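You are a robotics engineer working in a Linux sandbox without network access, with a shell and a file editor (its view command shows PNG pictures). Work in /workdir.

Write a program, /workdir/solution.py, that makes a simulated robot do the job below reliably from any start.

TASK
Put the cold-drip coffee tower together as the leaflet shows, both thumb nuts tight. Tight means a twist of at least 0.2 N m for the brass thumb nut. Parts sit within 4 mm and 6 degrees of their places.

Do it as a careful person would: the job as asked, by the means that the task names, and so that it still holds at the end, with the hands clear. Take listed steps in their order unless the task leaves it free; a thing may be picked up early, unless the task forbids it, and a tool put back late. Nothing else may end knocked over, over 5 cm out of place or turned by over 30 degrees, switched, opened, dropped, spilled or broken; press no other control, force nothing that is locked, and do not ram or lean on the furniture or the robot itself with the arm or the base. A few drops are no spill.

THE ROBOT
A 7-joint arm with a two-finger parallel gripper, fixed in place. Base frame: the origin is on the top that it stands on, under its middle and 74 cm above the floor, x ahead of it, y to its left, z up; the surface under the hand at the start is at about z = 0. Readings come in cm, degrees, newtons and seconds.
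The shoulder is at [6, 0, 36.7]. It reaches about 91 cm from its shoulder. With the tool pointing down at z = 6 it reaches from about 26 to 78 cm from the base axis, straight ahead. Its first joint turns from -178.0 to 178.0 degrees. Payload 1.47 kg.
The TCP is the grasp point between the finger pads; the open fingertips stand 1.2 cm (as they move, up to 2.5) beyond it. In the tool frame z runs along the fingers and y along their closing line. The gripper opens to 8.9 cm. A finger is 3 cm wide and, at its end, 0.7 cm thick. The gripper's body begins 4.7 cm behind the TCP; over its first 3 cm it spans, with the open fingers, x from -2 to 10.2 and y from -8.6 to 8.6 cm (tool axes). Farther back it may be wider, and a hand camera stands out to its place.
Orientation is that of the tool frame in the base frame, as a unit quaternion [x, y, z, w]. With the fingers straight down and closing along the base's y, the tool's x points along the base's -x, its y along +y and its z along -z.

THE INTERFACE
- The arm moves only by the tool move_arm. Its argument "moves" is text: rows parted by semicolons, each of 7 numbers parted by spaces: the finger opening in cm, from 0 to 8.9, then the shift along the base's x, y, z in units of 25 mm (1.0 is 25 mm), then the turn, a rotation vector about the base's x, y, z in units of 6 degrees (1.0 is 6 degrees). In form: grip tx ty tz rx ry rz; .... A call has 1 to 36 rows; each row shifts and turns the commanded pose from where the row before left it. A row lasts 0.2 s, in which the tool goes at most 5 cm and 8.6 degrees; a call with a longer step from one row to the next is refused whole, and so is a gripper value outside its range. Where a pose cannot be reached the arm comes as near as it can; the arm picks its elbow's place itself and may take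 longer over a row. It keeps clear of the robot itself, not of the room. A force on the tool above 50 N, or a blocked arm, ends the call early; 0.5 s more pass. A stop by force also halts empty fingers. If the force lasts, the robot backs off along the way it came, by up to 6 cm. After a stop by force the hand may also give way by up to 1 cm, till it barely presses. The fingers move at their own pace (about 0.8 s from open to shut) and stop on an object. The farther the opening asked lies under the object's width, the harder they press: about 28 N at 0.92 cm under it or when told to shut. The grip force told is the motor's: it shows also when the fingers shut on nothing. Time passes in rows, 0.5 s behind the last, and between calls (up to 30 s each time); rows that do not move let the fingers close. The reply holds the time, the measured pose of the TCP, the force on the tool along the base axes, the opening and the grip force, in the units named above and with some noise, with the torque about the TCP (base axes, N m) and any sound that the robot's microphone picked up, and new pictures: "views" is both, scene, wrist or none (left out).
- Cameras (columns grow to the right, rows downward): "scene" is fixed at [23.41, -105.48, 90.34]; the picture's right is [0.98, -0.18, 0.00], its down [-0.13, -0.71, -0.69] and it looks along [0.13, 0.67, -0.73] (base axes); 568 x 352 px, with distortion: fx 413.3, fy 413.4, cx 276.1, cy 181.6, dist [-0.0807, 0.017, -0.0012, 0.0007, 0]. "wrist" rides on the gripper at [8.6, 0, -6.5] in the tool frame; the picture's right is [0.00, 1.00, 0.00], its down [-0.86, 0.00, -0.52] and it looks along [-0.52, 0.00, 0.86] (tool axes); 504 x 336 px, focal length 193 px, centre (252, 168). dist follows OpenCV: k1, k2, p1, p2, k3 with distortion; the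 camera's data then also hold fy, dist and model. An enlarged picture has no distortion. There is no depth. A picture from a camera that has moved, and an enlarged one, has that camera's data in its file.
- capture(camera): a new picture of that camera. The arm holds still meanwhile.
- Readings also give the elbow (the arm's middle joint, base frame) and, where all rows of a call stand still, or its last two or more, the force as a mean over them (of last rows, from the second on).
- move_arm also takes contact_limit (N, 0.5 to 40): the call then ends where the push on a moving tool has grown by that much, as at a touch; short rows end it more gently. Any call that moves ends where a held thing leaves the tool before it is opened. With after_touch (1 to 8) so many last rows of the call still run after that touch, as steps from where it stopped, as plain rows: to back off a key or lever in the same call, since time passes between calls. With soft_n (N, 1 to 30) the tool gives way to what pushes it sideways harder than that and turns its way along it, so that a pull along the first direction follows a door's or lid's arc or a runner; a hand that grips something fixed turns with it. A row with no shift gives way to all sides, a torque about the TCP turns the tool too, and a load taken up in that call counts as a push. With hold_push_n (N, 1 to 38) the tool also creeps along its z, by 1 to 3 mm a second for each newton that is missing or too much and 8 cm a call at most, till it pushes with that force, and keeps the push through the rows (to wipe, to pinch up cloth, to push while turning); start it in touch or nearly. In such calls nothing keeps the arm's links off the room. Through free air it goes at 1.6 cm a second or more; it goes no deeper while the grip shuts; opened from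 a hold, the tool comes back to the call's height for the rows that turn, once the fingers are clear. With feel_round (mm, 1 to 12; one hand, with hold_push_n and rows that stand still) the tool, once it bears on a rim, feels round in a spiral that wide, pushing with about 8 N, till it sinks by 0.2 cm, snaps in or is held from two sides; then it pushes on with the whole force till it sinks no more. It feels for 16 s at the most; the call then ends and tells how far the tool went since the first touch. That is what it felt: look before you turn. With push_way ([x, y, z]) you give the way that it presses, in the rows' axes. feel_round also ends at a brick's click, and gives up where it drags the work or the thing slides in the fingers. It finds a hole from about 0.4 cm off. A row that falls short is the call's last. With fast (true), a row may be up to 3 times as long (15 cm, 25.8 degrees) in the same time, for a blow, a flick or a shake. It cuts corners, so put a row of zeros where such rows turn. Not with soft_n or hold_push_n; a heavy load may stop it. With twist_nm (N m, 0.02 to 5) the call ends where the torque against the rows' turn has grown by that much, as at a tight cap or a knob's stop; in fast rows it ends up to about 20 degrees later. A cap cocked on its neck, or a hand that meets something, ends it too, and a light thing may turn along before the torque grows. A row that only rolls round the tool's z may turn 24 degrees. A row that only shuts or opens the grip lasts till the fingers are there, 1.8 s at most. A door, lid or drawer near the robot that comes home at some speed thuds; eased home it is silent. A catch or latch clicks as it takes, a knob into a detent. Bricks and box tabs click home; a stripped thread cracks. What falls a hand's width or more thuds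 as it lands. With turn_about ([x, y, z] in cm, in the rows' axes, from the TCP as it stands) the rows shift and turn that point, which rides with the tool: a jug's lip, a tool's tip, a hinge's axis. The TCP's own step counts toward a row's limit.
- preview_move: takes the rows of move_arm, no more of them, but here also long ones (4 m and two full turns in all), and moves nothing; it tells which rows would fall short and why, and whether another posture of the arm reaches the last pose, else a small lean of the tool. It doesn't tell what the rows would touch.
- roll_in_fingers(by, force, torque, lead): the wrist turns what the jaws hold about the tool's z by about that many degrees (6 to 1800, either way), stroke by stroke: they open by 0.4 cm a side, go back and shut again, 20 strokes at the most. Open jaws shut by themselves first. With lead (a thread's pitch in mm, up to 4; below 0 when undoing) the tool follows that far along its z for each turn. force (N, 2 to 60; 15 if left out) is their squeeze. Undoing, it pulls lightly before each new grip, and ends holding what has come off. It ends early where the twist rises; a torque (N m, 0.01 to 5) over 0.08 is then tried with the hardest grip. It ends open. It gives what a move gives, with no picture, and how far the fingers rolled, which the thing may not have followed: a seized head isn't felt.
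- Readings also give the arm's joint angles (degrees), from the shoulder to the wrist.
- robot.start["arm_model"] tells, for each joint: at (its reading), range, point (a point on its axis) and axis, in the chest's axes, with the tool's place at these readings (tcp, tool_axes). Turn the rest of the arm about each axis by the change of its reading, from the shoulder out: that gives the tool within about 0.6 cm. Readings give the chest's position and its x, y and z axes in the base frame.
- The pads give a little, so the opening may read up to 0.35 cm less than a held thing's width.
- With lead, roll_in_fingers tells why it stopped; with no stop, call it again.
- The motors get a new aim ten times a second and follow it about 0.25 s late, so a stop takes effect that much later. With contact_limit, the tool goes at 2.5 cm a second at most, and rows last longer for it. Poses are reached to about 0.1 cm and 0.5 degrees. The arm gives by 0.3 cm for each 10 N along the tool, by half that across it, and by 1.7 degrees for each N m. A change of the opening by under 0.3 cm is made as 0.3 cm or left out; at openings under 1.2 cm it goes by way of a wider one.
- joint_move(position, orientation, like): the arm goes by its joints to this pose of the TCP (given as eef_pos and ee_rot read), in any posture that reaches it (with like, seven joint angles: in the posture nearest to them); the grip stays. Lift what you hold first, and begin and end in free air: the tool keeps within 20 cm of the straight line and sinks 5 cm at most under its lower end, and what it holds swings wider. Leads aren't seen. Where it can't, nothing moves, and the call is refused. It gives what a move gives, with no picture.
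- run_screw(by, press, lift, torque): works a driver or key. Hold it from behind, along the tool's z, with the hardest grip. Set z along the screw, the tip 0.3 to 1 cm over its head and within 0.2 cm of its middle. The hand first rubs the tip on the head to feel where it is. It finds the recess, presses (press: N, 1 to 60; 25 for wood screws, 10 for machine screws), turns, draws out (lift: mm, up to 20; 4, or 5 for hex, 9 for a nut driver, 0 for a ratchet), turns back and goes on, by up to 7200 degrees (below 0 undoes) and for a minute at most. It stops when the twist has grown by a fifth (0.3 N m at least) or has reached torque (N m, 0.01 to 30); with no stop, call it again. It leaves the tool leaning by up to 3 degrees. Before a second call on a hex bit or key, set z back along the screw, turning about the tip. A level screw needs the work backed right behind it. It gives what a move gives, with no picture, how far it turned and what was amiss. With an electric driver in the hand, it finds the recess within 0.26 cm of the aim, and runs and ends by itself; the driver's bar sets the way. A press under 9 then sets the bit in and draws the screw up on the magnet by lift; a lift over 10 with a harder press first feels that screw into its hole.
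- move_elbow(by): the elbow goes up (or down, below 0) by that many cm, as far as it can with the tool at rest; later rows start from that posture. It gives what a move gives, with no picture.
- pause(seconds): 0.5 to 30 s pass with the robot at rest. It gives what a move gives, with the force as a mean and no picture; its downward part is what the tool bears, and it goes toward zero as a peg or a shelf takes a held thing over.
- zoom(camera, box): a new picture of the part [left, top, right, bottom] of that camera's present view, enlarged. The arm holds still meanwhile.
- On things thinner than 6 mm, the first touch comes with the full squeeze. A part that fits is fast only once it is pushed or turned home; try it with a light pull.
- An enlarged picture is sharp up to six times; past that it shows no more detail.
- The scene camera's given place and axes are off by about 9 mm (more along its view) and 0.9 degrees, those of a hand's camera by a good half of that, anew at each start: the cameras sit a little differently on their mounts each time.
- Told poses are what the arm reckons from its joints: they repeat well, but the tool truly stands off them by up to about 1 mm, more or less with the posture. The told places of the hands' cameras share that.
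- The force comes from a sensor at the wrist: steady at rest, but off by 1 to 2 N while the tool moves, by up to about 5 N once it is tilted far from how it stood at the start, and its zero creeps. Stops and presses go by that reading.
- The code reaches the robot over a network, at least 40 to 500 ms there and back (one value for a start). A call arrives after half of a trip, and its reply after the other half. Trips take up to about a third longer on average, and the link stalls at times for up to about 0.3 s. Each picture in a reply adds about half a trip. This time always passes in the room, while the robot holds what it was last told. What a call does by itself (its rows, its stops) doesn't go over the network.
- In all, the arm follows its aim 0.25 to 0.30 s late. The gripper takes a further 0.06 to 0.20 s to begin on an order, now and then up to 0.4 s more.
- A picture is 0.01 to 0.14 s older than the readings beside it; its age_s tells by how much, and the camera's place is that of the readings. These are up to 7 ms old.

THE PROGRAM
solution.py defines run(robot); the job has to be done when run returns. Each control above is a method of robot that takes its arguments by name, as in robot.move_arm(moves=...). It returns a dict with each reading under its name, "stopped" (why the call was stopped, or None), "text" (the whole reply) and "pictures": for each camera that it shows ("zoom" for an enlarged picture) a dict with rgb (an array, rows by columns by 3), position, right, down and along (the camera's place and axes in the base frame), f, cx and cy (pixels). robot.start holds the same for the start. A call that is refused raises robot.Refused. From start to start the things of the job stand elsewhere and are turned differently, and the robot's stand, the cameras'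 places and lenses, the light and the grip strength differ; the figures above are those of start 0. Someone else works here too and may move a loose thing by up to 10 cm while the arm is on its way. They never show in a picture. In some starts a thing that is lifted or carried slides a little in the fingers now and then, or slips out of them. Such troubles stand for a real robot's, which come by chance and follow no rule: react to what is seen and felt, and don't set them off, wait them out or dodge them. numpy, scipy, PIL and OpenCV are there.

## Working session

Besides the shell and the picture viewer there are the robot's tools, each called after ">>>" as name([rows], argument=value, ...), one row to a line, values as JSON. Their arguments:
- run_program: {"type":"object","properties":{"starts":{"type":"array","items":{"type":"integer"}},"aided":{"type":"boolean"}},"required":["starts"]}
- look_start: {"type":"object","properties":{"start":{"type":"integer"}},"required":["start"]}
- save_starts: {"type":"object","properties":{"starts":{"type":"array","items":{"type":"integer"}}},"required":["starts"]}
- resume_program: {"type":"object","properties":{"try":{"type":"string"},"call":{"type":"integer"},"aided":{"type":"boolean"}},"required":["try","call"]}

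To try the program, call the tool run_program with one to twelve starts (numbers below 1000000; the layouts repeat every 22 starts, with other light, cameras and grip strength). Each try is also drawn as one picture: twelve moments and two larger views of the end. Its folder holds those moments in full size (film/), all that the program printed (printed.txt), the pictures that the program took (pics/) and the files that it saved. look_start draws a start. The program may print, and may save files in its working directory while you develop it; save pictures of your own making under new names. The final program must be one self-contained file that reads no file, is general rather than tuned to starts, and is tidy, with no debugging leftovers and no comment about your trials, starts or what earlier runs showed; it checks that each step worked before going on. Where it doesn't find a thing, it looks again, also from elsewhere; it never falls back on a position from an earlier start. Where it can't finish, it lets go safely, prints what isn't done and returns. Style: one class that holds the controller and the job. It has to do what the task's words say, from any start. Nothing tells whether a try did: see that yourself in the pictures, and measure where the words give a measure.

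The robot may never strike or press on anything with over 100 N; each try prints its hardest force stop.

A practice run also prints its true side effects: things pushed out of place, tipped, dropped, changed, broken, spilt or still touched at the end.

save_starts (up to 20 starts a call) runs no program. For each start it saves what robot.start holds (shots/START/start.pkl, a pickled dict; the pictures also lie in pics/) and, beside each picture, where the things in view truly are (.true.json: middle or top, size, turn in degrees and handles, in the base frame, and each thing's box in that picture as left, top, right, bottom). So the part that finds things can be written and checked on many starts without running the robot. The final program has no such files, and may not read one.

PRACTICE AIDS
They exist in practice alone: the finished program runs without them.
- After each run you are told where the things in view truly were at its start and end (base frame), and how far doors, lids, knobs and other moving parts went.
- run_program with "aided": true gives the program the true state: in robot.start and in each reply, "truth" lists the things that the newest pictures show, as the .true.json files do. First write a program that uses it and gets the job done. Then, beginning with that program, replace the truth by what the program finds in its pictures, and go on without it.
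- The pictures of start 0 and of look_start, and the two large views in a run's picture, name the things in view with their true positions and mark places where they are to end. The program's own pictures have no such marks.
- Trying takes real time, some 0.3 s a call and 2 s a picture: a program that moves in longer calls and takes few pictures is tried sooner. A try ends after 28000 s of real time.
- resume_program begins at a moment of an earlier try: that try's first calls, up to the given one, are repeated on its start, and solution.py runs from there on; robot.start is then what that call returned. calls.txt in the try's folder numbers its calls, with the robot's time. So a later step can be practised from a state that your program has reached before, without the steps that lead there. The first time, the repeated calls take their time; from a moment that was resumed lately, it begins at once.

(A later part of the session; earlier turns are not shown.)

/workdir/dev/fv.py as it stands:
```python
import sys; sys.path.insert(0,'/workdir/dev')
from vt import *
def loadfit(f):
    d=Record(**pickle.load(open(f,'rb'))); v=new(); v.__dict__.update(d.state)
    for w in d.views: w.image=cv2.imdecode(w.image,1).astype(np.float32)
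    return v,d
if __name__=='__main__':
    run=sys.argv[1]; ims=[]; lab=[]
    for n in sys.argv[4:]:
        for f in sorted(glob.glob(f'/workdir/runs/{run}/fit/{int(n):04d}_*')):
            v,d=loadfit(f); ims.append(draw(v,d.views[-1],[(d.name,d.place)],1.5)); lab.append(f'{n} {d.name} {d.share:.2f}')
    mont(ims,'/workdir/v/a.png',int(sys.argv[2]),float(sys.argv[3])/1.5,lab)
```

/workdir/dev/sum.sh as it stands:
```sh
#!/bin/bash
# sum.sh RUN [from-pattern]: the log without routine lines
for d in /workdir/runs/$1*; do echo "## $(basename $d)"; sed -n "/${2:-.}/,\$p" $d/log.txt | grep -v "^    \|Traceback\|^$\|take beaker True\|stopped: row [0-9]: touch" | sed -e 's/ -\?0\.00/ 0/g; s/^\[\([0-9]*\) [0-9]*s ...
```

```bash
cd /workdir; cat src/c_look.py src/c_motion.py
```

```text
    # ---- looking

    def look(self):
        return self.as_view(self.robot.capture(camera="wrist")["pictures"]["wrist"])

    def close_up(self, points, margin=0.8):
        """An enlarged picture of what lies round the points."""
        wide = self.foresee(self.tool)
        pixels = self.project(wide, points).clip(0, WIDE_SIZE)
        span = np.ptp(pixels, axis=0) + 2 * margin * self.pixels_per_cm(wide, np.mean(points, axis=0))
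        size = np.clip(np.ceil((span / [3, 2]).max()), 28, 168) * np.array([3, 2])
        corner = np.clip((pixels.min(axis=0) + pixels.max(axis=0) - size) / 2, 0, WIDE_SIZE - size)
        box = [int(value) for value in (*corner, *(corner + size))]
        return self.as_view(self.robot.zoom(camera="wrist", box=box)["pictures"]["zoom"])

    def view_of(self, name, place, margin=0.8):
        return self.close_up(carry(place, skin(shape_of(name).solids, 1.5)), margin)

    def with_room(self, tool):
        """Poses at and over the given one at which the hand stands well clear, the lowest first."""
        tools = raised(tool, np.arange(0, 27, 2))
        gap = np.minimum(*self.clearance(tools, self.reading["gripper_width"], self.obstacles(), self.load))
        return tools[(gap > 2) & (posture(tools).spare > 0.5)]

    def visit(self, tool):
        """Go to a pose to look from, or as little above it as leaves room. False if the arm can't."""
        arrived = any(self.reach(free) for free in self.with_room(tool)[:4:3])
        self.rest()
        return arrived

    def stations_for(self, point, tool):
        """Poses beside the tool's, or else upright ones, that give the camera a free view of a point; best first."""
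        rated = []
        for over in [tool, *(upright_over(point + 9 * EZ, spin) for spin in (0, 90, -90))]:
            ahead, aside = over[:3, :2].T * [1, 1, 0]
            for shift, cost in zip([-6 * ahead, *np.outer([10, -10, 15, -15], aside)], (0, 4, 4, 12, 12)):
                for station in self.with_room(pose(shift) @ over)[:1]:
                    view = self.foresee(station)
                    if self.shown(view, point + 0.3 * EZ + circle(6)).all() and self.outside(station[:3, 3]) < 17:
                        far = np.linalg.norm(self.eye(view) - point) + np.linalg.norm((station - self.aim)[:3, 3]) / 12
                        rated.append((cost + far + 12 * (over is not tool), station))
        return [station for _, station in sorted(rated, key=lambda pair: pair[0])[:4]]

    def look_from(self, stations):
        """A wide picture from each station (in polar terms) that the arm can get to."""
        return [self.look() for station in stations if self.visit(from_polar(station))]

    def look_round(self, place, spread, height=34):
        """Wide pictures of a place from four sides."""
        radius, bearing = to_polar(place)[:2]
        radii = np.clip(radius - 2 + spread * np.array([-1, 0, 1, 0]), 34, 74)
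        bearings = bearing + np.degrees(spread / max(radius, 30)) * np.array([0, 1, 0, -1])
        stations = np.array([(out, way, height, 0, -min(out - 26, 35), 0) for out, way in zip(radii, bearings)])
        return self.look_from(stations[self.near_yard(stations)])

    def near_yard(self, stations):
        """Which stations lie so near the parts that no wall is to be feared there."""
        return self.outside(from_polar(stations)[:, :3, 3]) < 15

    def survey(self):
        """Find the stand, the loose parts and what else is in the way, keeping near ground that is seen to be open."""
        scene = self.robot.start["pictures"]["scene"]
        gaze = scene["position"] - scene["along"] * scene["position"][2] / scene["along"][2]
        ahead, open_ground = to_polar(pose(gaze)) * np.eye(6)[1], [gaze, SHOULDER + EY, SHOULDER - EY]
        self.corner = gaze[:2] - CELL * MAP_SIZE / 2
        self.leave_start()
        views, stations, waiting = [], AHEAD + ahead, np.zeros((0, 6))
        for pattern in (ASIDE, AGAIN):
            waiting = np.r_[waiting, pattern + ahead, np.multiply(pattern, [1, -1, 1, 1, 1, -1]) + ahead]
            while True:
                if len(stations):
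                    self.lookouts += list(stations)
                    views += self.look_from(stations)
                    self.find_upright(views)
                found = [at[:3, 3] for at in self.parts.values()]
                self.yard = ConvexHull(np.array(open_ground + found)[:, :2]).equations
                near = self.near_yard(waiting)
                stations, waiting = waiting[near], waiting[~near]
                if not len(stations):
                    break
            if "valve" not in self.parts and (valve := self.find("valve", views, {})) is not None:
                self.parts["valve"] = valve
            if set(STEPS) < set(self.parts):
                break
        if "stand" not in self.parts:
            raise Trouble("the stand was not found")
        self.yard = ConvexHull(self.obstacles()[:, :2]).equations
        self.clutter = self.find_clutter(views)

    def find_upright(self, views):
        """Find afresh all parts but the valve. The first time that the stand is seen, closer views of it are added."""
        if "stand" not in self.parts:
            if (stand := self.find_stand(views)) is None:
                return
            self.parts["stand"], self.corner = stand, stand[:2, 3] - CELL * MAP_SIZE / 2
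            views += self.calibrate(views)
        self.parts, maps = {"stand": self.parts["stand"]}, {}
        for name in sorted({*STEPS, "holder"} - {"valve"}):
            if (place := self.find(name, views, maps)) is not None:
                self.parts[name] = place

    def leave_start(self):
        """Rise over whatever may stand about, and unwind the wrist."""
        radius, bearing, height, _, _, spin = to_polar(self.tool)
        spin = (spin + self.joints[6] + 180) % 360 - 180 - self.joints[6]
        for share in (1, 0.5, 0):
            self.slide(from_polar([radius, bearing, max(height, 40), 0, 0, share * spin]))

    def calibrate(self, earlier):
        """Look at the stand from three sides, and fit its place and the camera's seat to all views."""
        radius, bearing = to_polar(self.parts["stand"])[:2]
        wide, close = [], []
        for spin in (0, -120, 120):
            wide += self.look_from([(radius, bearing, 31, 0, 0, spin)])
            close.append(self.view_of("stand", self.parts["stand"]))
        self.parts["stand"], _ = self.refine("stand", self.parts["stand"], earlier + wide + close, LEVEL, True,
                                             (0.3, 0.15, 0.08, 0.04, 0.03))
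        return wide

    def inspect(self, name, around=None):
        """Measure a part that rests on something from close by, and give the view. None if it is not where it was."""
        place = self.parts[name]
        self.rest()
        points = carry(place, skin(shape_of(name).solids, 1.5))
        view = self.close_up(points if around is None else points[np.linalg.norm(points - around, axis=1) < 12], 1.8)
        fitted, share = self.refine(name, place, [view], self.freedom(name, place), hold=2)
        if share < 0.75:
            turns = (0, -3, 3, -6, 6) if len(self.freedom(name, place)) > 2 else [0]
            near = self.search(name, nudge(place, np.outer(turns, LEVEL[2])), level_grid(1.2, 0.1), [view], 0.15)
            near, better = self.refine(name, near, [view], self.freedom(name, near), hold=2)
            if better > share + 0.1:
                fitted, share = near, better
        if share < 0.55:
            return None
        self.parts[name] = grounded(name, fitted)
        return view

    def examine(self, name, spots):
        """Go from spot to spot and look closely from three sides for a fallen part. Its place, or None."""
        extent = kind_of(name).width / 2 * EZ + shape_of(name).height / 2 * circle(8)
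        self.set_grip(OPEN)
        for spot in spots:
            views, self.floor = [], shape_of(name).height
            try:
                for station in self.stations_for(spot, upright_over(spot + 8 * EZ, 45)):
                    if len(views) < 3 and self.visit(station):
                        views.append(self.close_up(spot + extent, 2.5))
            finally:
                self.floor = 0
            place, rating = self.best_rest(name, spot, views) if views else (None, 0)
            if rating > 0.55:
                return place
            self.missed.append(pose(spot))
        return None

    def relocate(self, name, near):
        """Find a part that has gone from a place, looking from more and more sides."""
        self.parts.pop(name, None)
        self.lost, views = near, []
        any_way = name in self.fallen and len(kind_of(name).tilts) > 1
        for spread in (7, 16, None):
            views += self.look_round(near, spread) if spread else self.look_from(self.lookouts)
            if views:
                place = self.examine(name, self.patches(name, views, near)) if any_way else self.find(name, views, {})
                if place is not None:
                    self.parts[name] = place
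                    return
        self.fallen ^= {name}  # it may well lie otherwise than was thought
        raise Trouble(f"the {name} was not found")

    def find_tower(self):
        """Find the tower anew by its topmost shelf or its stand, and take the rest to have moved along."""
        tower = {name: self.parts[name] for name in ["stand", *self.done]}
        top = [name for name in tower if kind_of(name).period][-1]
        views = self.look_round(tower[top], 10, 46)
        self.parts = {name: at for name, at in self.parts.items() if name not in tower}
        turned = nudge(tower[top], np.outer(np.arange(-40, 41, 4), LEVEL[2]))
        place = self.search(top, turned, level_grid(12, 0.5), views, 0.5)
        place, share = self.refine(top, place, views, LEVEL, slack=(0.4, 0.2, 0.1))
        moved = place @ inverse(tower[top]) if share > 0.5 else np.eye(4)
        self.parts.update({name: moved @ at for name, at in tower.items()})

    def review(self, name):
        """Measure in all directions a part that should be in the tower. False if it is not to be seen there."""
        seat, entry = self.parts[name], kind_of(name).entry
        freedom, slack = np.eye(6)[:6 if kind_of(name).period else 5], (0.2, 0.12, 0.06, 0.03)
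        for station in [None, *self.stations_for(carry(seat, [shape_of(name).height * EZ])[0], self.tool)[:3]]:
            if station is None or self.visit(station):
                self.rest()
                view = self.view_of(name, seat)
                place, share = self.refine(name, seat, [view], freedom, slack=slack, hold=0.5)
                if share < 0.55:
                    view = self.view_of(name, raised(seat, entry / 2), 1 + entry / 2)
                    place = self.search(name, [seat], np.outer(np.arange(0, entry + 0.3, 0.1), EZ), [view], 0.2)
                    place, share = self.refine(name, place, [view], freedom, slack=(0.4, *slack), hold=0.2)
                if share > 0.55:
                    self.parts[name] = place
                    if self.in_seat(name, kind_of(name).thread):
                        return True
        return self.parts[name] is not seat

    def measure_held(self, standing=False):
        """Measure how the part sits in the hand, and give its place; standing: it has not been lifted yet."""
        self.rest()
        view = self.view_of(self.held, self.tool @ self.in_hand, 1.5)
        place, (x, y, z), anew = view.tool @ self.seated, view.tool[:3, :3].T, standing
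        if standing:
            fitted, share = self.refine(self.held, place, [view], self.freedom(self.held, place), hold=1)
            if share < 0.55 and self.held == "valve":  # the pads may have swung it round
                knob = pose(carry(place, [KNOB * EZ])[0])
                swung = self.search("valve", knob @ turn(EZ, np.arange(-45, 46, 3)) @ inverse(knob) @ place,
                                    level_grid(0.6, 0.1), [view], 0.15)
                fitted, share = self.refine("valve", swung, [view], self.freedom("valve", swung), hold=1)
        else:
            pads = view.tool @ pose(1.5 * EZ)
            rocking = np.r_[np.radians(np.cross(y, (place - pads)[:3, 3])), y]
            freedom = np.array([[*x, 0, 0, 0], [*y, 0, 0, 0], [*z, 0, 0, 0], rocking])
            fitted, share = self.refine(self.held, place, [view], freedom, hold=1)
            slid = self.search(self.held, [place], grid((place[:3, 2], 1.0, 0.1)), [view], 0.1)
            slid, better = self.refine(self.held, slid, [view], freedom, hold=1)
            if better > share + 0.04:
                fitted, share, anew = slid, better, True
            if share < 0.65:
                view = self.view_of(self.held, raised(place, -1.3), 2.5)
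                rocked = pads @ turn(EY, np.arange(-36, 37, 3)) @ inverse(pads) @ place
                slides = grid((x, 2, 0.15), (z, 2.4, 0.15)) - 1.3 * (EZ - y[2] * y)
                slid = self.search(self.held, rocked, slides, [view], 0.15)
                slid, better = self.refine(self.held, slid, [view], freedom, hold=1)
                if better > share + 0.15:
                    fitted, share, anew = slid, better, True
        if share > 0.45:
            self.in_hand = inverse(view.tool) @ fitted
            self.seated = self.in_hand if anew else self.seated
        return view.tool @ self.in_hand

    # ---- moving

    def call(self, control, **arguments):
        """Work a control of the robot, and notice if the part in the hand has gone."""
        try:
            self.reading = getattr(self.robot, control)(**arguments)
        except self.robot.Refused:
            self.aim = self.tool
            raise
        lag = twist_between(self.aim, self.tool)
        if self.reading["stopped"] or np.abs(lag / [1, 1, 1, 4, 4, 4]).max() > 0.3:
            self.aim = self.tool
        elif control in ("move_arm", "joint_move"):
            self.aim = nudge(self.aim, 0.3 * lag)
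        if self.held and self.reading["gripper_width"] < max(self.width - 0.7, 0.05):
            name, self.held, self.lost = self.held, None, self.tool @ self.in_hand
            self.fallen.add(name)
            raise Trouble(f"the {name} slipped out of the fingers")
        return self.reading

    @property
    def tool(self):
        return pose(self.reading["eef_pos"], Rotation.from_quat(self.reading["ee_rot"]).as_matrix())

    @property
    def load(self):
        return self.held and (self.held, self.in_hand)

    @property
    def joints(self):
        return np.array(self.reading["joint angles"])

    def rows(self, tools):
        twists = [twist_between(a, b) / [2.5, 2.5, 2.5, 6, 6, 6] for a, b in zip([self.aim, *tools], tools)]
        return "; ".join(" ".join(f"{value:.4f}" for value in (self.grip, *twist)) for twist in twists)

    def follow(self, tools, **options):
        """Lead the tool through poses. False if something stopped it."""
        for batch in np.array_split(tools, -(-len(tools) // 36)):
            moves, self.aim = self.rows(batch), batch[-1]
            if self.call("move_arm", moves=moves, **options)["stopped"]:
                return False
        return True

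    def can_follow(self, tools):
        """Whether the arm reaches these poses one after the other without a link touching anything."""
        joints = np.array(list(itertools.accumulate(tools, track, initial=self.joints)))
        return (arm_gap(joints, self.obstacles()).min() > 0.1
                and "would fall short" not in self.robot.preview_move(moves=self.rows(tools)))

    def line(self, goal, step):
        twist = twist_between(self.aim, goal)
        count = int(max(np.linalg.norm(twist[:3]) / step, np.linalg.norm(twist[3:]) / 5)) + 1
        return nudge(self.aim, np.outer(np.arange(1, count + 1) / count, twist))

    def slide(self, goal, step=2.0, **options):
        return self.follow(self.line(goal, step), **options)

    def shift(self, by, step=2.0, **options):
        return self.slide(pose(by) @ self.aim, step, **options)

        self.grip = float(np.clip(opening, 0, OPEN))
        self.follow([self.aim])

    def rest(self):
        self.call("pause", seconds=0.5)

    def obstacles(self, without=None):
        return np.concatenate([carry(at, skin(shape_of(name).solids, 0.7)) for name, at in self.parts.items()
                               if name != without] + [self.clutter])

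    def clearance(self, tools, opening, cloud, load=None):
        """At each tool pose: how near the hand and its load (name, pose in the hand) come to things and the table."""
        bodies = [(HAND_SOLIDS, np.eye(4)), (finger_solids(opening), ACROSS)]
        if load:
            bodies.append((shape_of(load[0]).solids, load[1]))
        local = carry(inverse(tools).astype(np.float32), np.concatenate([cloud, OWN_BODY]).astype(np.float32))
        which, index = np.nonzero((np.abs(local[..., 0]) < 19) & (np.abs(local[..., 1]) < 13)
                                  & (np.abs(local[..., 2] + 8) < 23))
        gap, height = np.full(len(tools), 9.0), np.full(len(tools), np.inf)
        for solids, frame in bodies:
            inner, up = carry(inverse(frame), local[which, index]), (tools @ frame)[:, 2]
            np.minimum.at(gap, which, np.minimum.reduce([depth_in(solid, inner) for solid in solids]))
            for x, z0, z1, hx, hy in solids:
                flank = np.abs(up[:, :2]) @ [hx, hy] if hy else hx * np.hypot(up[:, 0], up[:, 1])
                height = np.minimum(height, up[:, 3] + x * up[:, 0] + np.minimum(z0 * up[:, 2], z1 * up[:, 2]) - flank)
        return gap, height - self.floor

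    def postures(self, tools, rise, cloud):
        """For each tool pose, come to from straight above: what the best posture costs, and its joints up there."""
        arm = posture(tools[:, None], WRIST_ROLLS)
        joints, gap, play = arm.joints, 9, 90
        for height in np.linspace(0, rise, int(np.ceil(rise / 2.5)) + 1):
            joints = track(joints, raised(tools[:, None], height))
            gap, play = np.minimum(gap, arm_gap(joints, cloud)), np.minimum(play, joint_play(joints))
        play = np.minimum(play, 2 * (FOLD_LIMITS - joints[..., [3, 5]]).min(axis=-1))
        spare = np.minimum(arm.spare, posture(raised(tools[:, None], rise), WRIST_ROLLS).spare)
        cost = ((arm.swivel / 25) ** 2 + (WRIST_ROLLS / 100) ** 2 + (arm.joints[..., 6] / 180) ** 2
                + lack(spare, 1.5) + 50 * lack(spare, 0.3) + 0.7 * lack(gap, 3) ** 2 + 15 * lack(gap, 0.8)
                + lack(play, 10) / 2 + lack(arm.joints[..., 5], 5) / 12 + 15 * lack(0.1, tools[:, None, 2, 2] + 0.3))
        cost[(spare < 0.05) | (gap < 0.2) | (play < 1) | (arm.swivel > 45)] = np.inf
        return cost.min(axis=1), unflipped(joints[np.arange(len(tools)), cost.argmin(axis=1)])

    def routes(self, start, goal):
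        """Stations in polar terms for ways between two poses: plain ones first, then ones with chance detours."""
        plain = []
        for z, (near, far), out in itertools.product(max(start[2], goal[2]) + np.arange(0, 45, 4),
                                                     ((0, 99), (30, 66), (38, 54)), (0, 5)):
            if z < max(54, start[2] + 1, goal[2] + 1) and (not out or start[0] < 30):
                plain.append([start + [out, 0, 0.5, 0, 0, 0]] * (out > 0)
                             + [np.r_[np.clip(end[0], near, far), end[1], z, end[3:]] for end in (start, goal)])
        stepped = [[np.r_[at[:2], z, at[3:]] for at, z in ((start, low), (middle, low), (middle, high), (goal, high))]
                   for middle in start + np.outer((0.3, 0.5, 0.7), goal - start) for low in start[2] + np.array([4, 7])
                   for high in max(start[2], goal[2]) + np.arange(0, 17, 4) if self.held and high > low + 5]
        yield plain + stepped
        chance = np.random.default_rng(0)
        for _ in range(4):
            detours = chance.normal(size=(40, 2, 6)) * [5, 8, 4, 8, 8, 15] + [0, 0, 6, 0, 0, 0]
            leans = np.where([0, 0, 0, 1, 1, 0], chance.choice([0, 0.5, 1], size=(40, 1, 1)), 1)
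            routes = [np.array([start + a, *plain[chance.integers(len(plain))][-2:], goal + b]) for a, b in detours]
            yield [*(routes * leans), *(routes * leans)[:20, 1:3]]

    def ways_to(self, goal):
        """Stations of the joints that lead to a posture well clear of everything, the best way first.

        That is a short one which does not carry a part high up far out, where the table may end.
        """
        cloud, opening, rated = self.obstacles(), self.reading["gripper_width"], []
        for routes in self.routes(to_polar(self.tool), to_polar(arm_frames(goal)[-1])):
            cost, joints = self.postures(from_polar(np.concatenate(routes)), 0, cloud)
            ways = [[self.joints, goal]]
            for own in np.split(np.arange(len(cost)), np.cumsum([len(route) for route in routes])[:-1]):
                if np.isfinite(cost[own]).all():
                    ways.append(without_repeats([self.joints, *joints[own], goal]))
            for way in sorted(ways, key=lambda way: len(sweep(way, 3))):
                joints = sweep(way, 3)
                if len(rated) > 1 and len(joints) > min(cost for cost, _ in rated):
                    break
                tools = arm_frames(joints)[-1]
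                gap, height = self.clearance(tools, opening, cloud, self.load)
                gap = np.min([gap, height, arm_gap(joints, cloud)], axis=0)
                if gap[1:].min() > min(0.8, gap[0], gap[-1]) - 0.1 and joint_play(joints[1:]).min() > 0:
                    ease = np.minimum(np.arange(len(gap)), np.arange(len(gap))[::-1])
                    wanted = np.minimum(3.5, min(gap[0], gap[-1]) + ease)
                    astray = self.astray(tools) * np.clip(ease / 4, 0, 1)
                    fall = bool(self.held) * lack(HOVER + 4, height) * lack(-12, self.outside(tools[:, :3, 3]))
                    rated.append(((1 + 4 * lack(gap, wanted) ** 3 + astray / 3 + fall / 60).sum(), way))
            rated.sort(key=lambda pair: pair[0])
            while rated and rated[0][0] < 250:  # else look for a better one first
                yield rated.pop(0)[1]
        yield from (way for _, way in rated)

    def go(self, way):
        """Take the joints through stations, in legs so short that the robot has no cause to choose another way.

        A leg that the robot refuses is tried in rows, and ends the way: the result is then False.
        """
        for joints in sweep(way, 70)[1:]:
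            leg, self.aim = sweep([self.joints, joints], 1.4), arm_frames(joints)[-1]
            try:
                stopped = self.call("joint_move", position=self.aim[:3, 3].tolist(), like=joints.tolist(),
                                    orientation=Rotation.from_matrix(self.aim[:3, :3]).as_quat().tolist())["stopped"]
                refused = False
            except self.robot.Refused:
                tools, refused = arm_frames(leg[1:37])[-1], True
                stopped = self.can_follow(tools) and not self.follow(tools)
            if stopped and "left the tool" not in str(self.reading["stopped"]):
                self.shift(2 * EZ)
                raise Trouble("the arm was stopped on its way")
            if stopped or refused:
                return False
        return True

    def climb(self):
        """Lift the tool in rows, up or away from the robot, if there is room for that."""
        outward = unit((self.aim[:3, 3] - SHOULDER) * [1, 1, 0])
        for by in (7 * EZ, 5 * (EZ + outward), 6 * outward):
            tools = self.line(pose(by) @ self.aim, 1.5)
            gap = self.clearance(tools, self.reading["gripper_width"], self.obstacles(), self.load)[0]
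            if tools[-1, 2, 3] < 55 and gap.min() > min(gap[0], 0.8) - 0.1 and self.can_follow(tools):
                return self.follow(tools)
        return False

    def reach(self, tool, rise=0):
        """Go through free air to a height over a pose, ready to come down to it. False if there is no way."""
        (cost, joints), stuck = self.postures(tool[None], rise, self.obstacles()), 0
        for _ in range(8 * bool(np.isfinite(cost[0]))):
            before, way = self.joints, next(itertools.islice(self.ways_to(joints[0]), stuck, None), None)
            if way is None or stuck > 1:
                if self.aim[2, 3] > 40 and not stuck or not self.climb():
                    break
            elif self.go(way) or (np.allclose(self.aim, raised(tool, rise), atol=0.1)
                                  and self.can_follow(self.line(tool, 2))):
                return True
            stuck = stuck + 1 if np.allclose(self.joints, before, atol=3) else 0
        return False

    def travel(self, tool, rise):
        if not self.reach(tool, rise):
            raise Trouble("there is no free way for the arm")
```

```bash
cd /workdir; cat src/c_find.py src/c_vision.py; cat dev/short.sh dev/raw.sh
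```

```text
    # ---- finding things on the table

    def flatten(self, view, image, z):
        """A view's image laid on the level plane at height z, in the map's cells, and which cells it covers."""
        covered = np.ones(image.shape[:2], np.float32)
        for x, z0, z1, hx, hy in finger_solids(view.opening):
            corners = list(itertools.product((x - hx - 0.2, x + hx + 0.2), (-hy - 0.3, hy + 0.3), (z0, z1 + 0.3)))
            if z1 > -3:
                pixels = self.project(view, carry(view.tool @ ACROSS, corners))
                cv2.fillConvexPoly(covered, cv2.convexHull(pixels.astype(np.int32)), 0)
        camera = np.array([[view.f, 0, view.centre[0] - 0.5], [0, view.f, view.centre[1] - 0.5], [0, 0, 1]])
        cells = np.array([[CELL, 0, self.corner[0]], [0, CELL, self.corner[1]], [0, 0, z], [0, 0, 1]])
        warp = dict(M=camera @ inverse(view.tool @ self.lens)[:3] @ cells, dsize=(MAP_SIZE, MAP_SIZE),
                    flags=cv2.INTER_LINEAR | cv2.WARP_INVERSE_MAP)
        eye, (rows, columns) = self.eye(view), np.ogrid[:MAP_SIZE, :MAP_SIZE]
        near = np.hypot(self.corner[0] + CELL * columns - eye[0], self.corner[1] + CELL * rows - eye[1])
        return (cv2.warpPerspective(image, borderMode=cv2.BORDER_REPLICATE, **warp),
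                (cv2.warpPerspective(covered, **warp) > 0.99) & (near < 1.3 * (eye[2] - z)))

    def edge_map(self, views, z, maps):
        """The edges that the views agree on at height z; maps keeps those worked out before."""
        if z not in maps:
            flat = [self.flatten(view, view.image, z) for view in views]
            maps[z] = (sum(edge_field(image, 0.8, 2.5) * covered[..., None] for image, covered in flat)
                       / sum((covered for _, covered in flat), 0.7)[..., None]).astype(np.float32)
        return maps[z]

    def spots(self, name, yaws, views, maps):
        """Where on the table the level edges of an upright part match best."""
        points, ways = outline(shape_of(name), np.eye(4), 1000 * EZ, 0.2)
        keep = (np.abs(ways[:, 2]) < 0.8) & (points[:, 2] < 10)
        points, ways, levels = points[keep], ways[keep], np.round(points[keep, 2] / 0.7) * 0.7
        half = int(np.linalg.norm(points[:, :2], axis=1).max() / CELL) + 2
        scores = np.zeros((len(yaws), MAP_SIZE, MAP_SIZE), np.float32)
        for score, yaw in zip(scores, yaws):
            cells = np.round(carry(turn(EZ, yaw), points)[:, 1::-1] / CELL).astype(int) + half
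            doubled = 2 * (np.arctan2(ways[:, 1], ways[:, 0]) + np.radians(yaw + 90))
            for z in np.unique(levels):
                for channel, weights in enumerate((np.cos(doubled), np.sin(doubled))):
                    kernel = np.zeros((2 * half + 1, 2 * half + 1), np.float32)
                    np.add.at(kernel, tuple(cells[levels == z].T), weights[levels == z] / len(points))
                    score += cv2.filter2D(self.edge_map(views, z, maps)[..., channel], -1, kernel)
        return [pose([*(self.corner + CELL * peak[::-1]), 0]) @ turn(EZ, yaws[scores[:, peak[0], peak[1]].argmax()])
                for peak in highest(scores.max(axis=0), 8)]

    def tint(self, name, place, views):
        """A part's colour against the grey table round it: lightness, red over green, blue over green (logs)."""
        model = shape_of(name)
        points = carry(place, skin(model.solids, 0.7) * [0.7, 0.7, 1])
        reach = np.linalg.norm((points - points.mean(axis=0))[:, :2], axis=1).max() / 0.7
        around = np.concatenate([(reach + out) * circle(24) for out in (1, 2.5, 4)]) + points.mean(axis=0) * [1, 1, 0]
        tints = []
        for view in views:
            inner, outer = points[self.shown(view, points, name, place)], around[self.shown(view, around)]
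            if len(inner) > len(points) / 8 and len(outer) > 12:
                own, table = (np.log(sample(view.image, self.project(view, p)) + 5) @ TINT_AXES for p in (inner, outer))
                greyest = np.argsort(np.linalg.norm(table[:, 1:] - [-0.1, 0.03], axis=1))[:len(table) // 2]
                tints.append(np.median(own, axis=0) - np.median(table[greyest], axis=0))
        return np.median(tints, axis=0) if tints else np.full(3, 9.0)

    def valve_spots(self, views):
        """Places for the valve, lying or leaning, with its knob at a brass patch that no other part explains."""
        cells = self.corner + CELL * np.moveaxis(np.indices((MAP_SIZE, MAP_SIZE))[::-1], 0, -1)
        tints = [np.log(view.image + 5) @ TINT_AXES for view in views]
        brass = [np.clip(-t[..., 2] - 2 * np.abs(t[..., 1] - 0.12), 0, 0.3).astype(np.float32) for t in tints]
        for height in (1.1, 2.6, 4.1, 5.6):
            flat = [self.flatten(view, image, height) for view, image in zip(views, brass)]
            agreed = sum(image * covered for image, covered in flat) / sum((covered for _, covered in flat), 0.7)
            agreed = cv2.GaussianBlur(agreed, (0, 0), 1.5) - cv2.GaussianBlur(agreed, (0, 0), 5)
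            for name, at in self.parts.items():
                if name in ("stand", "cup", "nut 1", "nut 2"):
                    x, _, _, *halves = max(shape_of(name).solids, key=lambda solid: solid[3])
                    local = carry(inverse(at), np.dstack([cells, 0 * agreed]))
                    agreed[depth_in((x, -99, 99, *halves), local) < 0.7] = 0
            for peak in highest(agreed, 5 if height < 2 else 2):
                knob = pose([*cells[tuple(peak)], height])
                tilt = turn(EY, np.degrees(np.arccos((height - 0.15) / KNOB))) @ pose(-KNOB * EZ)
                nearest = sorted(views, key=lambda view: np.linalg.norm(self.eye(view) - knob[:3, 3]))[:5]
                places = knob @ turn(EZ, np.arange(0, 360, 7.5)) @ tilt
                yield self.search("valve", places, level_grid(0.6, 0.3), nearest, 0.3)

    def patches(self, name, views, near):
        """The likeliest spots for a fallen part, to judge by its colour: on the table, the stand's foot or a shelf."""
        part, known, rated = kind_of(name), np.concatenate([self.obstacles(), OWN_BODY]), []
        hue, size = unit(part.tint * [0.3, 1, 0.8]), part.width / CELL / 3.5
        tints = [(np.log(view.image + 5) @ TINT_AXES * [0.3, 1, 0.8]).astype(np.float32) for view in views]
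        boards = [(at, [solid for solid in shape_of(other).solids if solid[4]][-1])
                  for other, at in self.parts.items() if kind_of(other).period == 180]
        for at, board in [(np.eye(4), (0, -3, 0, 200, 200)), *boards]:
            level = at[2, 3] + board[2]
            flat = [self.flatten(view, tint, level + part.width / 2) for view, tint in zip(views, tints)]
            total = sum(np.dstack([tint, np.ones_like(covered)]) * covered[..., None] for tint, covered in flat)
            inner, outer = (cv2.GaussianBlur(total, (0, 0), blur) for blur in (size, 2.5 * size))
            contrast = inner[..., :3] / (inner[..., 3:] + 0.01) - outer[..., :3] / (outer[..., 3:] + 0.01)
            likeness = (contrast @ hue - np.linalg.norm(np.cross(contrast, hue), axis=2)) * (total[..., 3] > 0)
            taller = cKDTree(known[known[:, 2] > level + 0.6, :2])
            for peak in highest(likeness, 60):
                spot = np.r_[self.corner + CELL * peak[::-1], level]
                if (depth_in(board, carry(inverse(at), [spot - 0.5 * EZ]))[0] < 0 and taller.query(spot[:2])[0] > 0.7
                        and self.outside(spot) < 14):
                    misses = sum(np.linalg.norm(miss[:3, 3] - spot) < 3 for miss in self.missed)
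                    far = np.linalg.norm(spot[:2] - near[:2, 3]) / 20
                    rated.append((likeness[tuple(peak)] / (1 + far ** 2) / 3 ** misses, spot))
        return [spot for _, spot in sorted(rated, key=lambda pair: -pair[0])[:3]]

    def rating(self, name, place, share, views):
        """How sure it is that a part is at a place, from the share of its edges that were found and from its colour."""
        tint = kind_of(name).tint
        odd = np.linalg.norm((self.tint(name, place, views) - tint) * [0.2 if name in self.fallen else 0.45, 1, 0.8])
        return share - 2 * lack(0.12 + 0.25 * np.linalg.norm(tint[1:]), odd)

    def find(self, name, views, maps):
        """Where the views show a loose part in its usual posture, or None."""
        best, found = 0.49, None
        yaws = np.arange(0, max(kind_of(name).period, 1), 6)
        for place in self.valve_spots(views) if name == "valve" else self.spots(name, yaws, views, maps):
            place, share = self.refine(name, place, views, self.freedom(name, place), slack=(0.3, 0.12))
            taken = any(depth_in(solid, carry(inverse(at) @ place, [[0, 0, 0.6]]))[0] < 0.5
                        for other, at in self.parts.items() if name not in ("valve", "holder") and other != name
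                        for solid in shape_of(other).solids)
            if share > best and not taken:
                score = (self.rating(name, place, share, views)
                         - (lack(5, self.outside(place[:3, 3])) / 100 if name == "valve" else 0)
                         - 0.15 * any(np.linalg.norm((miss - place)[:3, 3]) < 2.5 for miss in self.missed))
                if score > best:
                    best, found = score, grounded(name, place)
        return found

    def best_rest(self, name, spot, views):
        """Of all the ways in which a part can rest near a spot, the one that fits the views best, and its rating."""
        half, rated = shape_of(name).height / 2, []
        reach = np.clip(half, 1.2, 3)
        for tilt in kind_of(name).tilts:
            rest = pose(-half * np.sin(np.radians(tilt)) * EX) @ resting(name, tilt)
            places = pose(spot) @ turn(EZ, np.arange(0, 360 if tilt % 180 else 1, 10)) @ rest
            for some in np.array_split(places, 9 if tilt % 180 else 1):
                place = self.search(name, some, level_grid(reach, reach / 10), views, reach / 10)
                freedom = self.freedom(name, place)
                place, share = self.refine(name, place, views, freedom, slack=(0.25, 0.12, 0.06, 0.04))
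                rated.append((place, self.rating(name, place, share, views)))
        return max(rated, key=lambda pair: pair[1])

    def freedom(self, name, place):
        """The twists along which a part that rests on something is fitted."""
        if name == "valve":
            return np.r_[np.eye(6)[:2], np.c_[np.zeros((2, 3)), place[:3, :2].T]]
        return LEVEL if kind_of(name).period or rest_of(name, place) % 180 else LEVEL[:2]

    def find_stand(self, views):
        """Find the stand by its ring and its posts, and fit the camera's seat on the hand to it."""
        lens = self.lens
        for spot in self.spots("stand", [0], views, {}):
            nearest = sorted(views, key=lambda view: np.linalg.norm(self.eye(view) - spot[:3, 3]))[:4]
            place = self.search("stand", spot @ turn(EZ, np.arange(0, 180, 5)), level_grid(1.2, 0.4), nearest, 0.4)
            place, share = self.refine("stand", place, views, LEVEL, True, (0.6, 0.6, 0.3, 0.15, 0.08))
            if share > 0.65 and np.linalg.norm((self.lens - LENS)[:3, 3]) < 3:
                return place
            self.lens = lens
        return None

    def find_clutter(self, views):
        """Points on whatever else stands about: the heights at which the views agree on its pattern."""
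        heights, agreement = np.arange(0, 30, 0.7), []
        greys = [view.image.mean(axis=2) for view in views]
        for z in heights:
            total = squares = count = 0
            for view, grey in zip(views, greys):
                image, covered = self.flatten(view, grey, z)
                pattern = cv2.GaussianBlur(image, (0, 0), 0.7) - cv2.GaussianBlur(image, (0, 0), 2)
                pattern *= covered / np.sqrt(cv2.GaussianBlur(pattern ** 2, (0, 0), 2) + 2.5 ** 2)
                total, squares, count = total + pattern, squares + pattern ** 2, count + covered
            agreement.append(cv2.GaussianBlur((total ** 2 - squares) / (count * (count - 1) + 4), (0, 0), 2))
        height = heights[np.argmax(agreement, axis=0)]
        smooth = ndimage.maximum_filter(height, 3) - ndimage.minimum_filter(height, 3) < 3
        patches, _ = ndimage.label((np.max(agreement, axis=0) > 0.27) & smooth)
        keep = (patches > 0) & (np.bincount(patches.ravel())[patches] > 60) & (height > 2)
        rows, columns = 3 * np.argwhere(keep[::3, ::3]).T
        points = np.c_[self.corner + CELL * np.c_[columns, rows], height[rows, columns]]
        known = cKDTree(np.concatenate([self.obstacles(), OWN_BODY])[:, :2])
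        points = points[known.query(points[:, :2])[0] > 3.5]
        sheet = self.find_leaflet(points[points[:, 2] > 5])
        return np.r_[points, sheet[known.query(sheet[:, :2])[0] > 3.5]]

    def find_leaflet(self, points):
        """Points all over the leaflet, which shows only in patches: the slanted sheet that holds most given points."""
        seen, back = points[:0], EX
        neighbours = np.linalg.norm((points[:, None] - points)[..., :2], axis=2) < LEAFLET.width / 2 + 1
        for way in circle(180) if len(points) else ():
            feet = points @ (way - LEAFLET.lean * EZ)
            near = neighbours & (np.abs(feet[:, None] - feet) < 0.8)
            if near.sum(axis=1).max() > len(seen):
                seen, back = points[near[near.sum(axis=1).argmax()]], way
        if len(seen) < 20 or np.ptp(seen[:, 2]) < 4:
            return points[:0]
        aside, up = np.cross(EZ, back), EZ + LEAFLET.lean * back
        aside *= np.sign((seen.mean(axis=0) - self.parts["stand"][:3, 3]) @ aside)  # its far end may be out of view
        middle = ((np.percentile(seen @ aside, 2) + LEAFLET.width / 2 - 1) * aside + LEAFLET.height / 2 * up
                  + np.median(seen @ (back - LEAFLET.lean * EZ)) * back)
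        return middle + grid((aside, LEAFLET.width / 2 + 2, 1.2), (up, LEAFLET.height / 2, 1.2))

    # ---- measuring parts in the hand camera's pictures

    def as_view(self, picture):
        axes = Rotation.from_matrix(np.c_[picture["right"], picture["down"], picture["along"]]).as_matrix()
        return Record(image=picture["rgb"].astype(np.float32), tool=pose(picture["position"], axes) @ inverse(LENS),
                      f=picture["f"], centre=np.array([picture["cx"], picture["cy"]]), fields={},
                      size=np.array(picture["rgb"].shape[1::-1]), opening=self.reading["gripper_width"], held=self.load)

    def foresee(self, tool):
        """The view, without its image, that the camera would have with the hand at a pose."""
        return Record(tool=tool, f=WIDE_F, centre=WIDE_SIZE / 2, size=WIDE_SIZE, opening=self.reading["gripper_width"],
                      held=self.load)

    def eye(self, view):
        return (view.tool @ self.lens)[:3, 3]

    def project(self, view, points):
        local = carry(inverse(view.tool @ self.lens), points)
        return view.centre + view.f * local[..., :2] / np.maximum(local[..., 2:], 0.5)

    def pixels_per_cm(self, view, point):
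        return view.f / max(carry(inverse(view.tool @ self.lens), [point])[0, 2], 1.0)

    def shown(self, view, points, name=None, place=None, see_through=True):
        """Which of the points, on the named part at that place, lie in the picture with nothing before them."""
        blockers = [(finger_solids(view.opening), view.tool @ ACROSS, 0.12), (HAND_SOLIDS[:1], view.tool, 0.12),
                    (PLATE.solids, PLATE.place, 0)]
        if name:
            blockers.append((shape_of(name).opaque if see_through else shape_of(name).solids, place, -0.04))
        if view.held and view.held[0] != name:
            blockers.append((shape_of(view.held[0]).solids, view.tool @ view.held[1], 0.25))
        blockers += [(shape_of(other).opaque, at, -0.04) for other, at in self.parts.items()
                     if other != name and np.linalg.norm((at[:3, 3] - points[0])[:2]) < 25]
        pixels, lifted = self.project(view, points), points + 0.2 * unit(self.eye(view) - points)
        free = ((pixels > 3) & (pixels < view.size - 3)).all(axis=1)
        for solids, frame, grow in blockers:
            local = carry(inverse(frame), np.vstack([lifted[free], self.eye(view)]))
            hidden = np.zeros(len(local) - 1, bool)
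            for solid in solids:
                hidden |= hidden_by(solid, local[:-1], local[-1], grow)
            free[free] = ~hidden
        return free

    def edges(self, name, place, view, spacing):
        """A part's edge points that a view shows: in the room, in the picture, and their normals there."""
        points, ways = outline(shape_of(name), place, self.eye(view), spacing)
        keep = self.shown(view, points, name, place, tilt_of(place) < 45)  # little shows through a lying glass
        points, ways = points[keep], ways[keep]
        pixels = self.project(view, points)
        tangent = unit(self.project(view, points + 0.01 * ways) - pixels)
        return points, pixels, tangent[:, ::-1] * [1, -1]

    def search(self, name, places, shifts, views, step):
        """Of all places, each moved by every shift: the one whose edges match the views best."""
        best = (-np.inf, places[0])
        for place in places:
            total, count = np.zeros(len(shifts)), 10
            for view in views:
                points, _, normals = self.edges(name, place, view, 0.6)
                if len(points):
                    blur = max(0.8, round(1.2 * step * self.pixels_per_cm(view, places[0][:3, 3])) / 2)
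                    if blur not in view.fields:
                        view.fields[blur] = edge_field(view.image, blur)
                    field = sample(view.fields[blur], self.project(view, points + shifts[:, None]))
                    doubled = np.c_[normals[:, 0] ** 2 - normals[:, 1] ** 2, 2 * normals.prod(axis=1)]
                    total, count = total + np.einsum("snk,nk->s", field, doubled), count + len(points)
            if total.max() / count > best[0]:
                best = (total.max() / count, pose(shifts[total.argmax()]) @ place)
        return best[1]

    def refine(self, name, start, views, freedom, with_lens=False, slack=(0.12, 0.06, 0.03), hold=0.0):
        """Slide a part along the twists in freedom till its edges lie on those in the views.

        Gives the place and the share of its edges that were found. With with_lens, the camera's seat
        on the hand is fitted along with it. hold: so many edge points' worth of pull back to the start.
        """
        place, gone = start, np.zeros(len(freedom) + 6 * with_lens)
        arms = skin(shape_of(name).solids, 1.5) @ start[:3, :3].T
        moves = freedom[:, None, :3] + np.radians(np.cross(freedom[:, None, 3:], arms))
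        levers = np.r_[np.linalg.norm(moves, axis=2).mean(axis=1), np.zeros(6 * with_lens)]
        for width in slack:
            terms = []
            for view in views:
                points, pixels, normals = self.edges(name, place, view, 0.2)
                if len(points) < 8:
                    continue
                scale = view.f / carry(inverse(view.tool @ self.lens), points)[:, 2]
                spread = np.maximum(width * scale, 0.6)
                offsets, clear = edge_peaks(view.image, pixels, normals, np.ceil(2.5 * spread.max()),
                                            max(3, 0.22 * np.median(scale)))
                pull = np.stack([((self.project(view, points + 0.01 * axis) - pixels) * normals).sum(axis=1) / 0.01
                                 for axis in np.eye(3)], axis=1)
                slopes = np.c_[pull, np.radians(np.cross(points - place[:3, 3], pull))] @ freedom.T
                if with_lens:
                    axes = view.tool[:3, :3]
                    slopes = np.c_[slopes, -pull @ axes, -np.radians(np.cross(points - self.eye(view), pull)) @ axes]
                terms.append((slopes / spread[:, None], offsets / spread[:, None], clear))
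            if not terms:
                return place, 0.0
            change, stiffness = 0 * gone, hold * (levers / width) ** 2
            for _ in range(8):
                normal, push, found = np.diag(0.05 + stiffness), -stiffness * gone, []
                for slopes, offsets, clear in terms:
                    votes = clear * np.exp(-0.5 * (offsets - (slopes @ change)[:, None]) ** 2)
                    mass = votes.sum(axis=1)
                    weight = mass / (mass + 0.15)
                    normal = normal + slopes.T @ (slopes * weight[:, None])
                    push = push + slopes.T @ (weight * (votes * offsets).sum(axis=1) / (mass + 1e-9))
                    found.append(votes.max(axis=1))
                change = np.linalg.solve(normal, push)
            place, gone = nudge(place, change[:len(freedom)] @ freedom), gone + change
            if with_lens:
                self.lens = nudge(self.lens, change[len(freedom):])
        found = np.concatenate(found)
        return place, float(np.minimum(2 * found, 1).sum() / (len(found) + 5))
#!/bin/bash
N=${N:-400} W=${W:-110} /workdir/dev/sum.sh "$@" | sed 's/\(90.0 \)\{3,\}/90x /g' | grep -v "TROUBLE dropped\|SOUND thud\|survey lens.*missing set()\|reach FAILED \[31 1" | awk '/ patches /{next} / best_rest /{b=b" "$(NF-4)"t"$(NF-2); next} / choose_grasp /{g=g" g"$(NF>6?(($4=="cost")?$5:$6):NF); next} {if (b||g) print "   ",b,g; b="";g=""; print}' | head -${H:-150}
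#!/bin/bash
# raw.sh RUN from to
awk -v a=$2 -v b=$3 '$1+0>=a && $1+0<=b && $2 ~ /^(move_arm|joint_move|roll_in_fingers)$/' /workdir/runs/$1/raw.txt | python3 -c "
import sys,re
for l in sys.stdin:
    l=re.sub(r'(\d+\.\d\d)\d+',r'\1',l); l=re.sub(r\"'(${DROP:-moment|like|orientation|joint angles|position})': \[[^\]]*\],? ?\",'',l); l=re.sub(r\"'(time|gripper_force)': [0-9.]*,? ?\",'',l); l=re.sub(r\"[{}',:]|gripper_|contact_|eef_|move_arm|moves|rows\",'',l); print(l[:${W:-170}].rstrip())
"
```

```bash
cd /workdir; ls runs/046_start64; wc -l runs/046_start64/printed.txt; H=400 dev/short.sh 046_start64 | cut -c1-150 | tail -n 190 | head -n 120
```

```text
calls.txt
ck_117_darkshelf.pkl
ck_243_cup.pkl
ck_386_filter.pkl
ck_46_beaker.pkl
ck_46_survey.pkl
film
film.png
find_0181_darkshelf.pkl
find_0590_filter.pkl
fit
log.txt
noway_150.pkl
patch_0075_beaker.pkl
patch_0274_cup.pkl
patch_0306_cup.pkl
patch_0339_cup.pkl
pics
printed.txt
raw.txt
rest_0085_beaker.pkl
rest_0289_cup.pkl
rest_0322_cup.pkl
rest_0354_cup.pkl
solution.py
survey.pkl
13 runs/046_start64/printed.txt
## 046_start64
46=beaker 
61   stopped: row 7: the held thing left the tool [22.05, -34.38, 11.27]
61 TROUBLE the beaker slipped out of the fingers [22 -34 11]
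     q0.96t0 
85 relocate beaker [22.6 -34.0 0.0] tilt 0
106 measure_held q0.82 [0.00 0 0.31 0 0.08 0] w5.68
117=darkshelf 
      gpick
121 REFUSED joint_move [-102 -15 86 167 21 38 152] from [-57 -17 30 132 3 83 160]
124 REFUSED joint_move [-102 -15 86 167 21 38 152] from [-54 -7 33 158 2 49 166]
127 REFUSED joint_move [-102 -15 86 167 21 38 152] from [-55 -5 33 166 -0 38 168]
150 reach FAILED [19 -28 3 -6 19 -162]
150 take dark shelf False F0.1
      g-6
159   stopped: row 13: touch [28.9, -10.37, 3.26]
161 inspect dark shelf False q0.15 [0.00 0 0]
162 take dark shelf False F0.2
      g-6
167 inspect dark shelf False q0.14 [0.00 0 0]
181 relocate dark shelf [36.8 -9.2 0.0] tilt 0
181 take dark shelf False F0.1
201 measure_held q0.95 [0.05 0.01 0.34 0 3.35 0] w5.6
201 TROUBLE the dark shelf can't be put in its seat as it is held [48 -27 30]
208   stopped: row 8: touch [36.55, -14.3, 2.55]
210 put_aside dark shelf at [31 -26 0]
243=cup 
      gpick
259 REFUSED joint_move [-66 7 -15 138 -75 8 15] from [-69 -1 -38 157 -157 -25 76]
261   stopped: row 8: the held thing left the tool [9.98, -29.35, 14.95]
261 TROUBLE the cup slipped out of the fingers [10 -29 15]
     q0.69t90 
289 relocate cup [6.7 -14.1 2.5] tilt 90
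294 inspect cup False q0.44 [0.00 0 0]
     q0.73t90 
322 relocate cup [6.7 -14.1 2.5] tilt 90
322 take cup False F0.1
327 inspect cup False q0.46 [0.00 0 0]
     q0.70t90 
354 relocate cup [6.7 -14.1 2.5] tilt 90
354 take cup False F0.1
381 measure_held q0.36 [0.07 0.01 0.01 0 0.32 0] w4.91
386 review cup True q0.63 [-0.06 -0.01 -0.02 0.26 -0.07 0]
386=filter 
410 inspect cup True q0.63 [0.02 -0.01 0]
417 measure_held q0.83 [-0.16 0.02 -0.97 0 -1.09 0] w1.36
421 measure_held q0.81 [-0.40 0.03 -1.00 0 11.10 0] w1.32
425 measure_held q0.57 [-0.48 -0.02 -0.85 0.01 -2.42 0] w0.99
432   stopped: row 2: the force on the tool passed its limit at 56 N (the  [41.05, -35.58, 22.79]
434 align [0.43 -0.63 1.23 -0.41 -0.18 0.09]
437 TROUBLE the filter does not go into its seat [41 -36 23]
448 put_aside filter at [33 -65 0]
453 inspect filter True q0.90 [0.95 -0.06 0]
453 take filter False F0.1
475 inspect cup True q0.62 [-0.12 0.13 0]
482 measure_held q0.83 [-0.18 0.03 -1.07 0 -1.03 0] w1.36
486 measure_held q0.78 [-0.28 0.02 -1.10 0.01 8.55 0] w1.32
489 measure_held q0.74 [-0.17 -0.01 -1.02 0 0.04 0] w0.99
496   stopped: row 1: the force on the tool passed its limit at 52 N (the  [40.6, -34.94, 22.9]
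498 align [0.29 -0.46 0.84 -0.39 -0.37 0.08]
501 TROUBLE the filter does not go into its seat [41 -35 23]
512 put_aside filter at [33 -65 0]
517 inspect filter True q0.92 [0.62 -0.36 0]
534 inspect cup True q0.63 [-0.01 0.04 0]
542 measure_held q0.83 [-0.10 0.01 -0.94 0 -0.78 0] w1.36
546 measure_held q0.80 [-0.33 0.04 -1.09 0.01 8.89 0] w1.32
550 measure_held q0.79 [-2.06 -0.05 0.06 0.02 -3.98 -0.01] w1.04
560 align [0.06 -0.04 0.43 0.20 0.03 -0.29]
563 TROUBLE the filter does not go into its seat [41 -37 24]
569 measure_held q0.67 [-0.02 0 0.74 0 0.03 0] w0.99
573 put_aside filter at [36 -22 0]
578 inspect filter False q0.22 [0.00 0 0]
590 relocate filter [41.7 -16.2 0.0] tilt 0
590 take filter False F0.0
611 inspect cup True q0.64 [0.05 -0.08 0]
613 measure_held q0.79 [0.07 -0.02 0.47 0 0.64 0] w1.32
619 measure_held q0.84 [-0.15 -0.02 -0.99 0 -1.11 0] w1.36
623 measure_held q0.85 [-0.36 0.03 -1.11 0 6.08 0] w1.32
637 align [0.31 -0.32 1.12 -0.77 -0.40 0.30]
640 TROUBLE the filter does not go into its seat [41 -34 23]
642 measure_held q0.81 [0.03 -0.01 -0.60 0 0.45 0] w0.99
649   stopped: row 8: touch [20.68, -30.11, 2.93]
651 put_aside filter at [33 -65 0]
656 inspect filter True q0.90 [0.28 -0.13 0]
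672 inspect cup True q0.62 [0.01 0.01 0]
680 measure_held q0.82 [-0.15 -0.01 -0.95 0 -1.23 0] w1.36
684 measure_held q0.81 [-0.40 0.04 -1.09 0 8.43 0] w1.32
687 measure_held q0.66 [-0.12 0.01 -0.78 0 -0.37 0] w1.04
694   stopped: row 2: the force on the tool passed its limit at 51 N (the  [41.13, -34.62, 22.86]
696 align [0.45 -0.41 1.00 -0.18 -0.65 -0.04]
699 TROUBLE the filter does not go into its seat [41 -35 23]
701 measure_held q0.82 [0.00 0 -0.45 0 0.61 0] w0.99
710 put_aside filter at [30 -58 0]
715 inspect filter True q0.89 [0.22 -0.27 0]
730 inspect cup True q0.61 [-0.11 0.08 0]
738 measure_held q0.83 [-0.13 0.02 -0.99 0 -0.93 0] w1.36
742 measure_held q0.87 [-0.36 0.02 -1.14 0 6.30 0] w1.32
746 measure_held q0.68 [0.01 0 -0.67 0 1.10 0] w1.04
753   stopped: row 2: the force on the tool passed its limit at 59 N (the  [40.53, -34.81, 22.88]
755 align [0.45 -0.59 1.52 -0.44 -0.59 0.29]
758 TROUBLE the filter does not go into its seat [41 -35 23]
769 put_aside filter at [33 -65 0]
774 inspect filter True q0.92 [0.42 0.01 0]
790 inspect cup True q0.62 [-0.10 0.09 0]
797 measure_held q0.83 [-0.15 0.02 -0.96 0 -1.05 0] w1.36
801 measure_held q0.81 [-0.39 0.02 -1.11 0.01 8.57 0] w1.32
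805 measure_held q0.77 [-0.17 -0.02 -0.70 0 -0.81 0] w1.04
812   stopped: row 2: the force on the tool passed its limit at 55 N (the  [40.48, -34.93, 22.85]
814 align [0.39 -0.58 1.58 -0.03 -0.32 0.14]
817 TROUBLE the filter does not go into its seat [41 -35 23]
826   stopped: row 7: touch [20.86, -30.13, 2.86]
828 put_aside filter at [33 -65 0]
833 inspect filter True q0.90 [0.30 -0.11 0]
849 inspect cup True q0.63 [-0.16 0.16 0]
857 measure_held q0.85 [-0.12 0.03 -1.08 0 -0.48 0] w1.36
865 measure_held q0.82 [-0.34 0.03 -1.12 0 8.12 0] w1.32
868 measure_held q0.75 [-0.25 0.01 -1.03 0 -0.65 0] w1.04
874 align [0.23 -0.37 1.21 -1.00 -0.49 0.16]
877 TROUBLE the filter does not go into its seat [40 -35 23]
877 TROUBLE the filter could not be fitted [40 -35 23]
```

```bash
cd /workdir; awk '$1+0>=354 && $1+0<=388' runs/046_start64/log.txt | cut -c1-170; W=150 dev/raw.sh 046_start64 355 386; rm -f v/a.png; python3 dev/fv.py 046_start64 3 1.0 360 364 370 375 381 386
```

```text
355   1  7.00 0.00 0.00 0.00 0.00 0.00 0.00 pos [2.1 -34.33 10.99] force [-0.3 0.0 -0.7] width 7.0
356 joint_move  pos [7.86 -19.99 10.81] force [-1.1 -0.3 0.3] width 7.0
357   1  7.00 0.00 0.00 0.00 0.00 0.00 0.00 pos [7.85 -20.01 10.81] force [-1.1 -0.3 0.3] width 7.0
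361   1  7.00 0.04 -0.04 -0.19 -0.00 -0.01 -0.01 pos [8.03 -20.05 10.38] force [-0.8 -0.4 0.4] width 7.0
362   14   7.00 -0.00 -0.00 -0.18 -0.00 -0.00 -0.00 limit 5 pos [8.01 -20.09 3.8] force [-1.0 -0.5 0.4] width 7.0
365   1  3.80 0.00 0.00 0.00 0.00 0.00 0.00 pos [8.0 -20.07 3.8] force [-0.9 -0.3 0.4] width 4.91
368   8   3.80 0.00 0.00 0.40 0.00 0.00 0.00 pos [7.95 -20.01 10.75] force [-0.9 -0.6 -0.5] width 4.91
369 joint_move  pos [35.55 -37.81 21.79] force [-0.2 -0.2 -1.8] width 4.91
375 joint_move  pos [35.57 -37.81 37.77] force [-0.4 -0.4 -1.6] width 4.91
376 joint_move  pos [38.9 -34.46 37.76] force [-0.9 -3.4 -2.4] width 4.91
377 joint_move  pos [38.92 -34.41 20.88] force [-1.0 -3.4 -2.6] width 4.91
378   2   3.80 0.00 -0.01 -0.27 0.00 0.00 -0.00 pos [38.94 -34.51 19.45] force [-0.9 -3.4 -2.3] width 4.91
382   23   3.80 0.00 0.00 -0.05 0.00 0.00 0.00 limit 3.5 pos [38.91 -34.54 16.23] force [-1.1 -3.3 -1.3] width 4.91 stopped "stopped in row 23 the for
383   1  6.20 0.00 0.00 0.00 0.00 0.00 0.00 pos [38.92 -34.54 16.22] force [-0.8 -3.4 -1.5] width 6.16
384   4   6.20 0.00 0.00 0.70 0.00 0.00 0.00 pos [38.89 -34.52 23.2] force [-0.8 -3.5 -1.6] width 6.16
```

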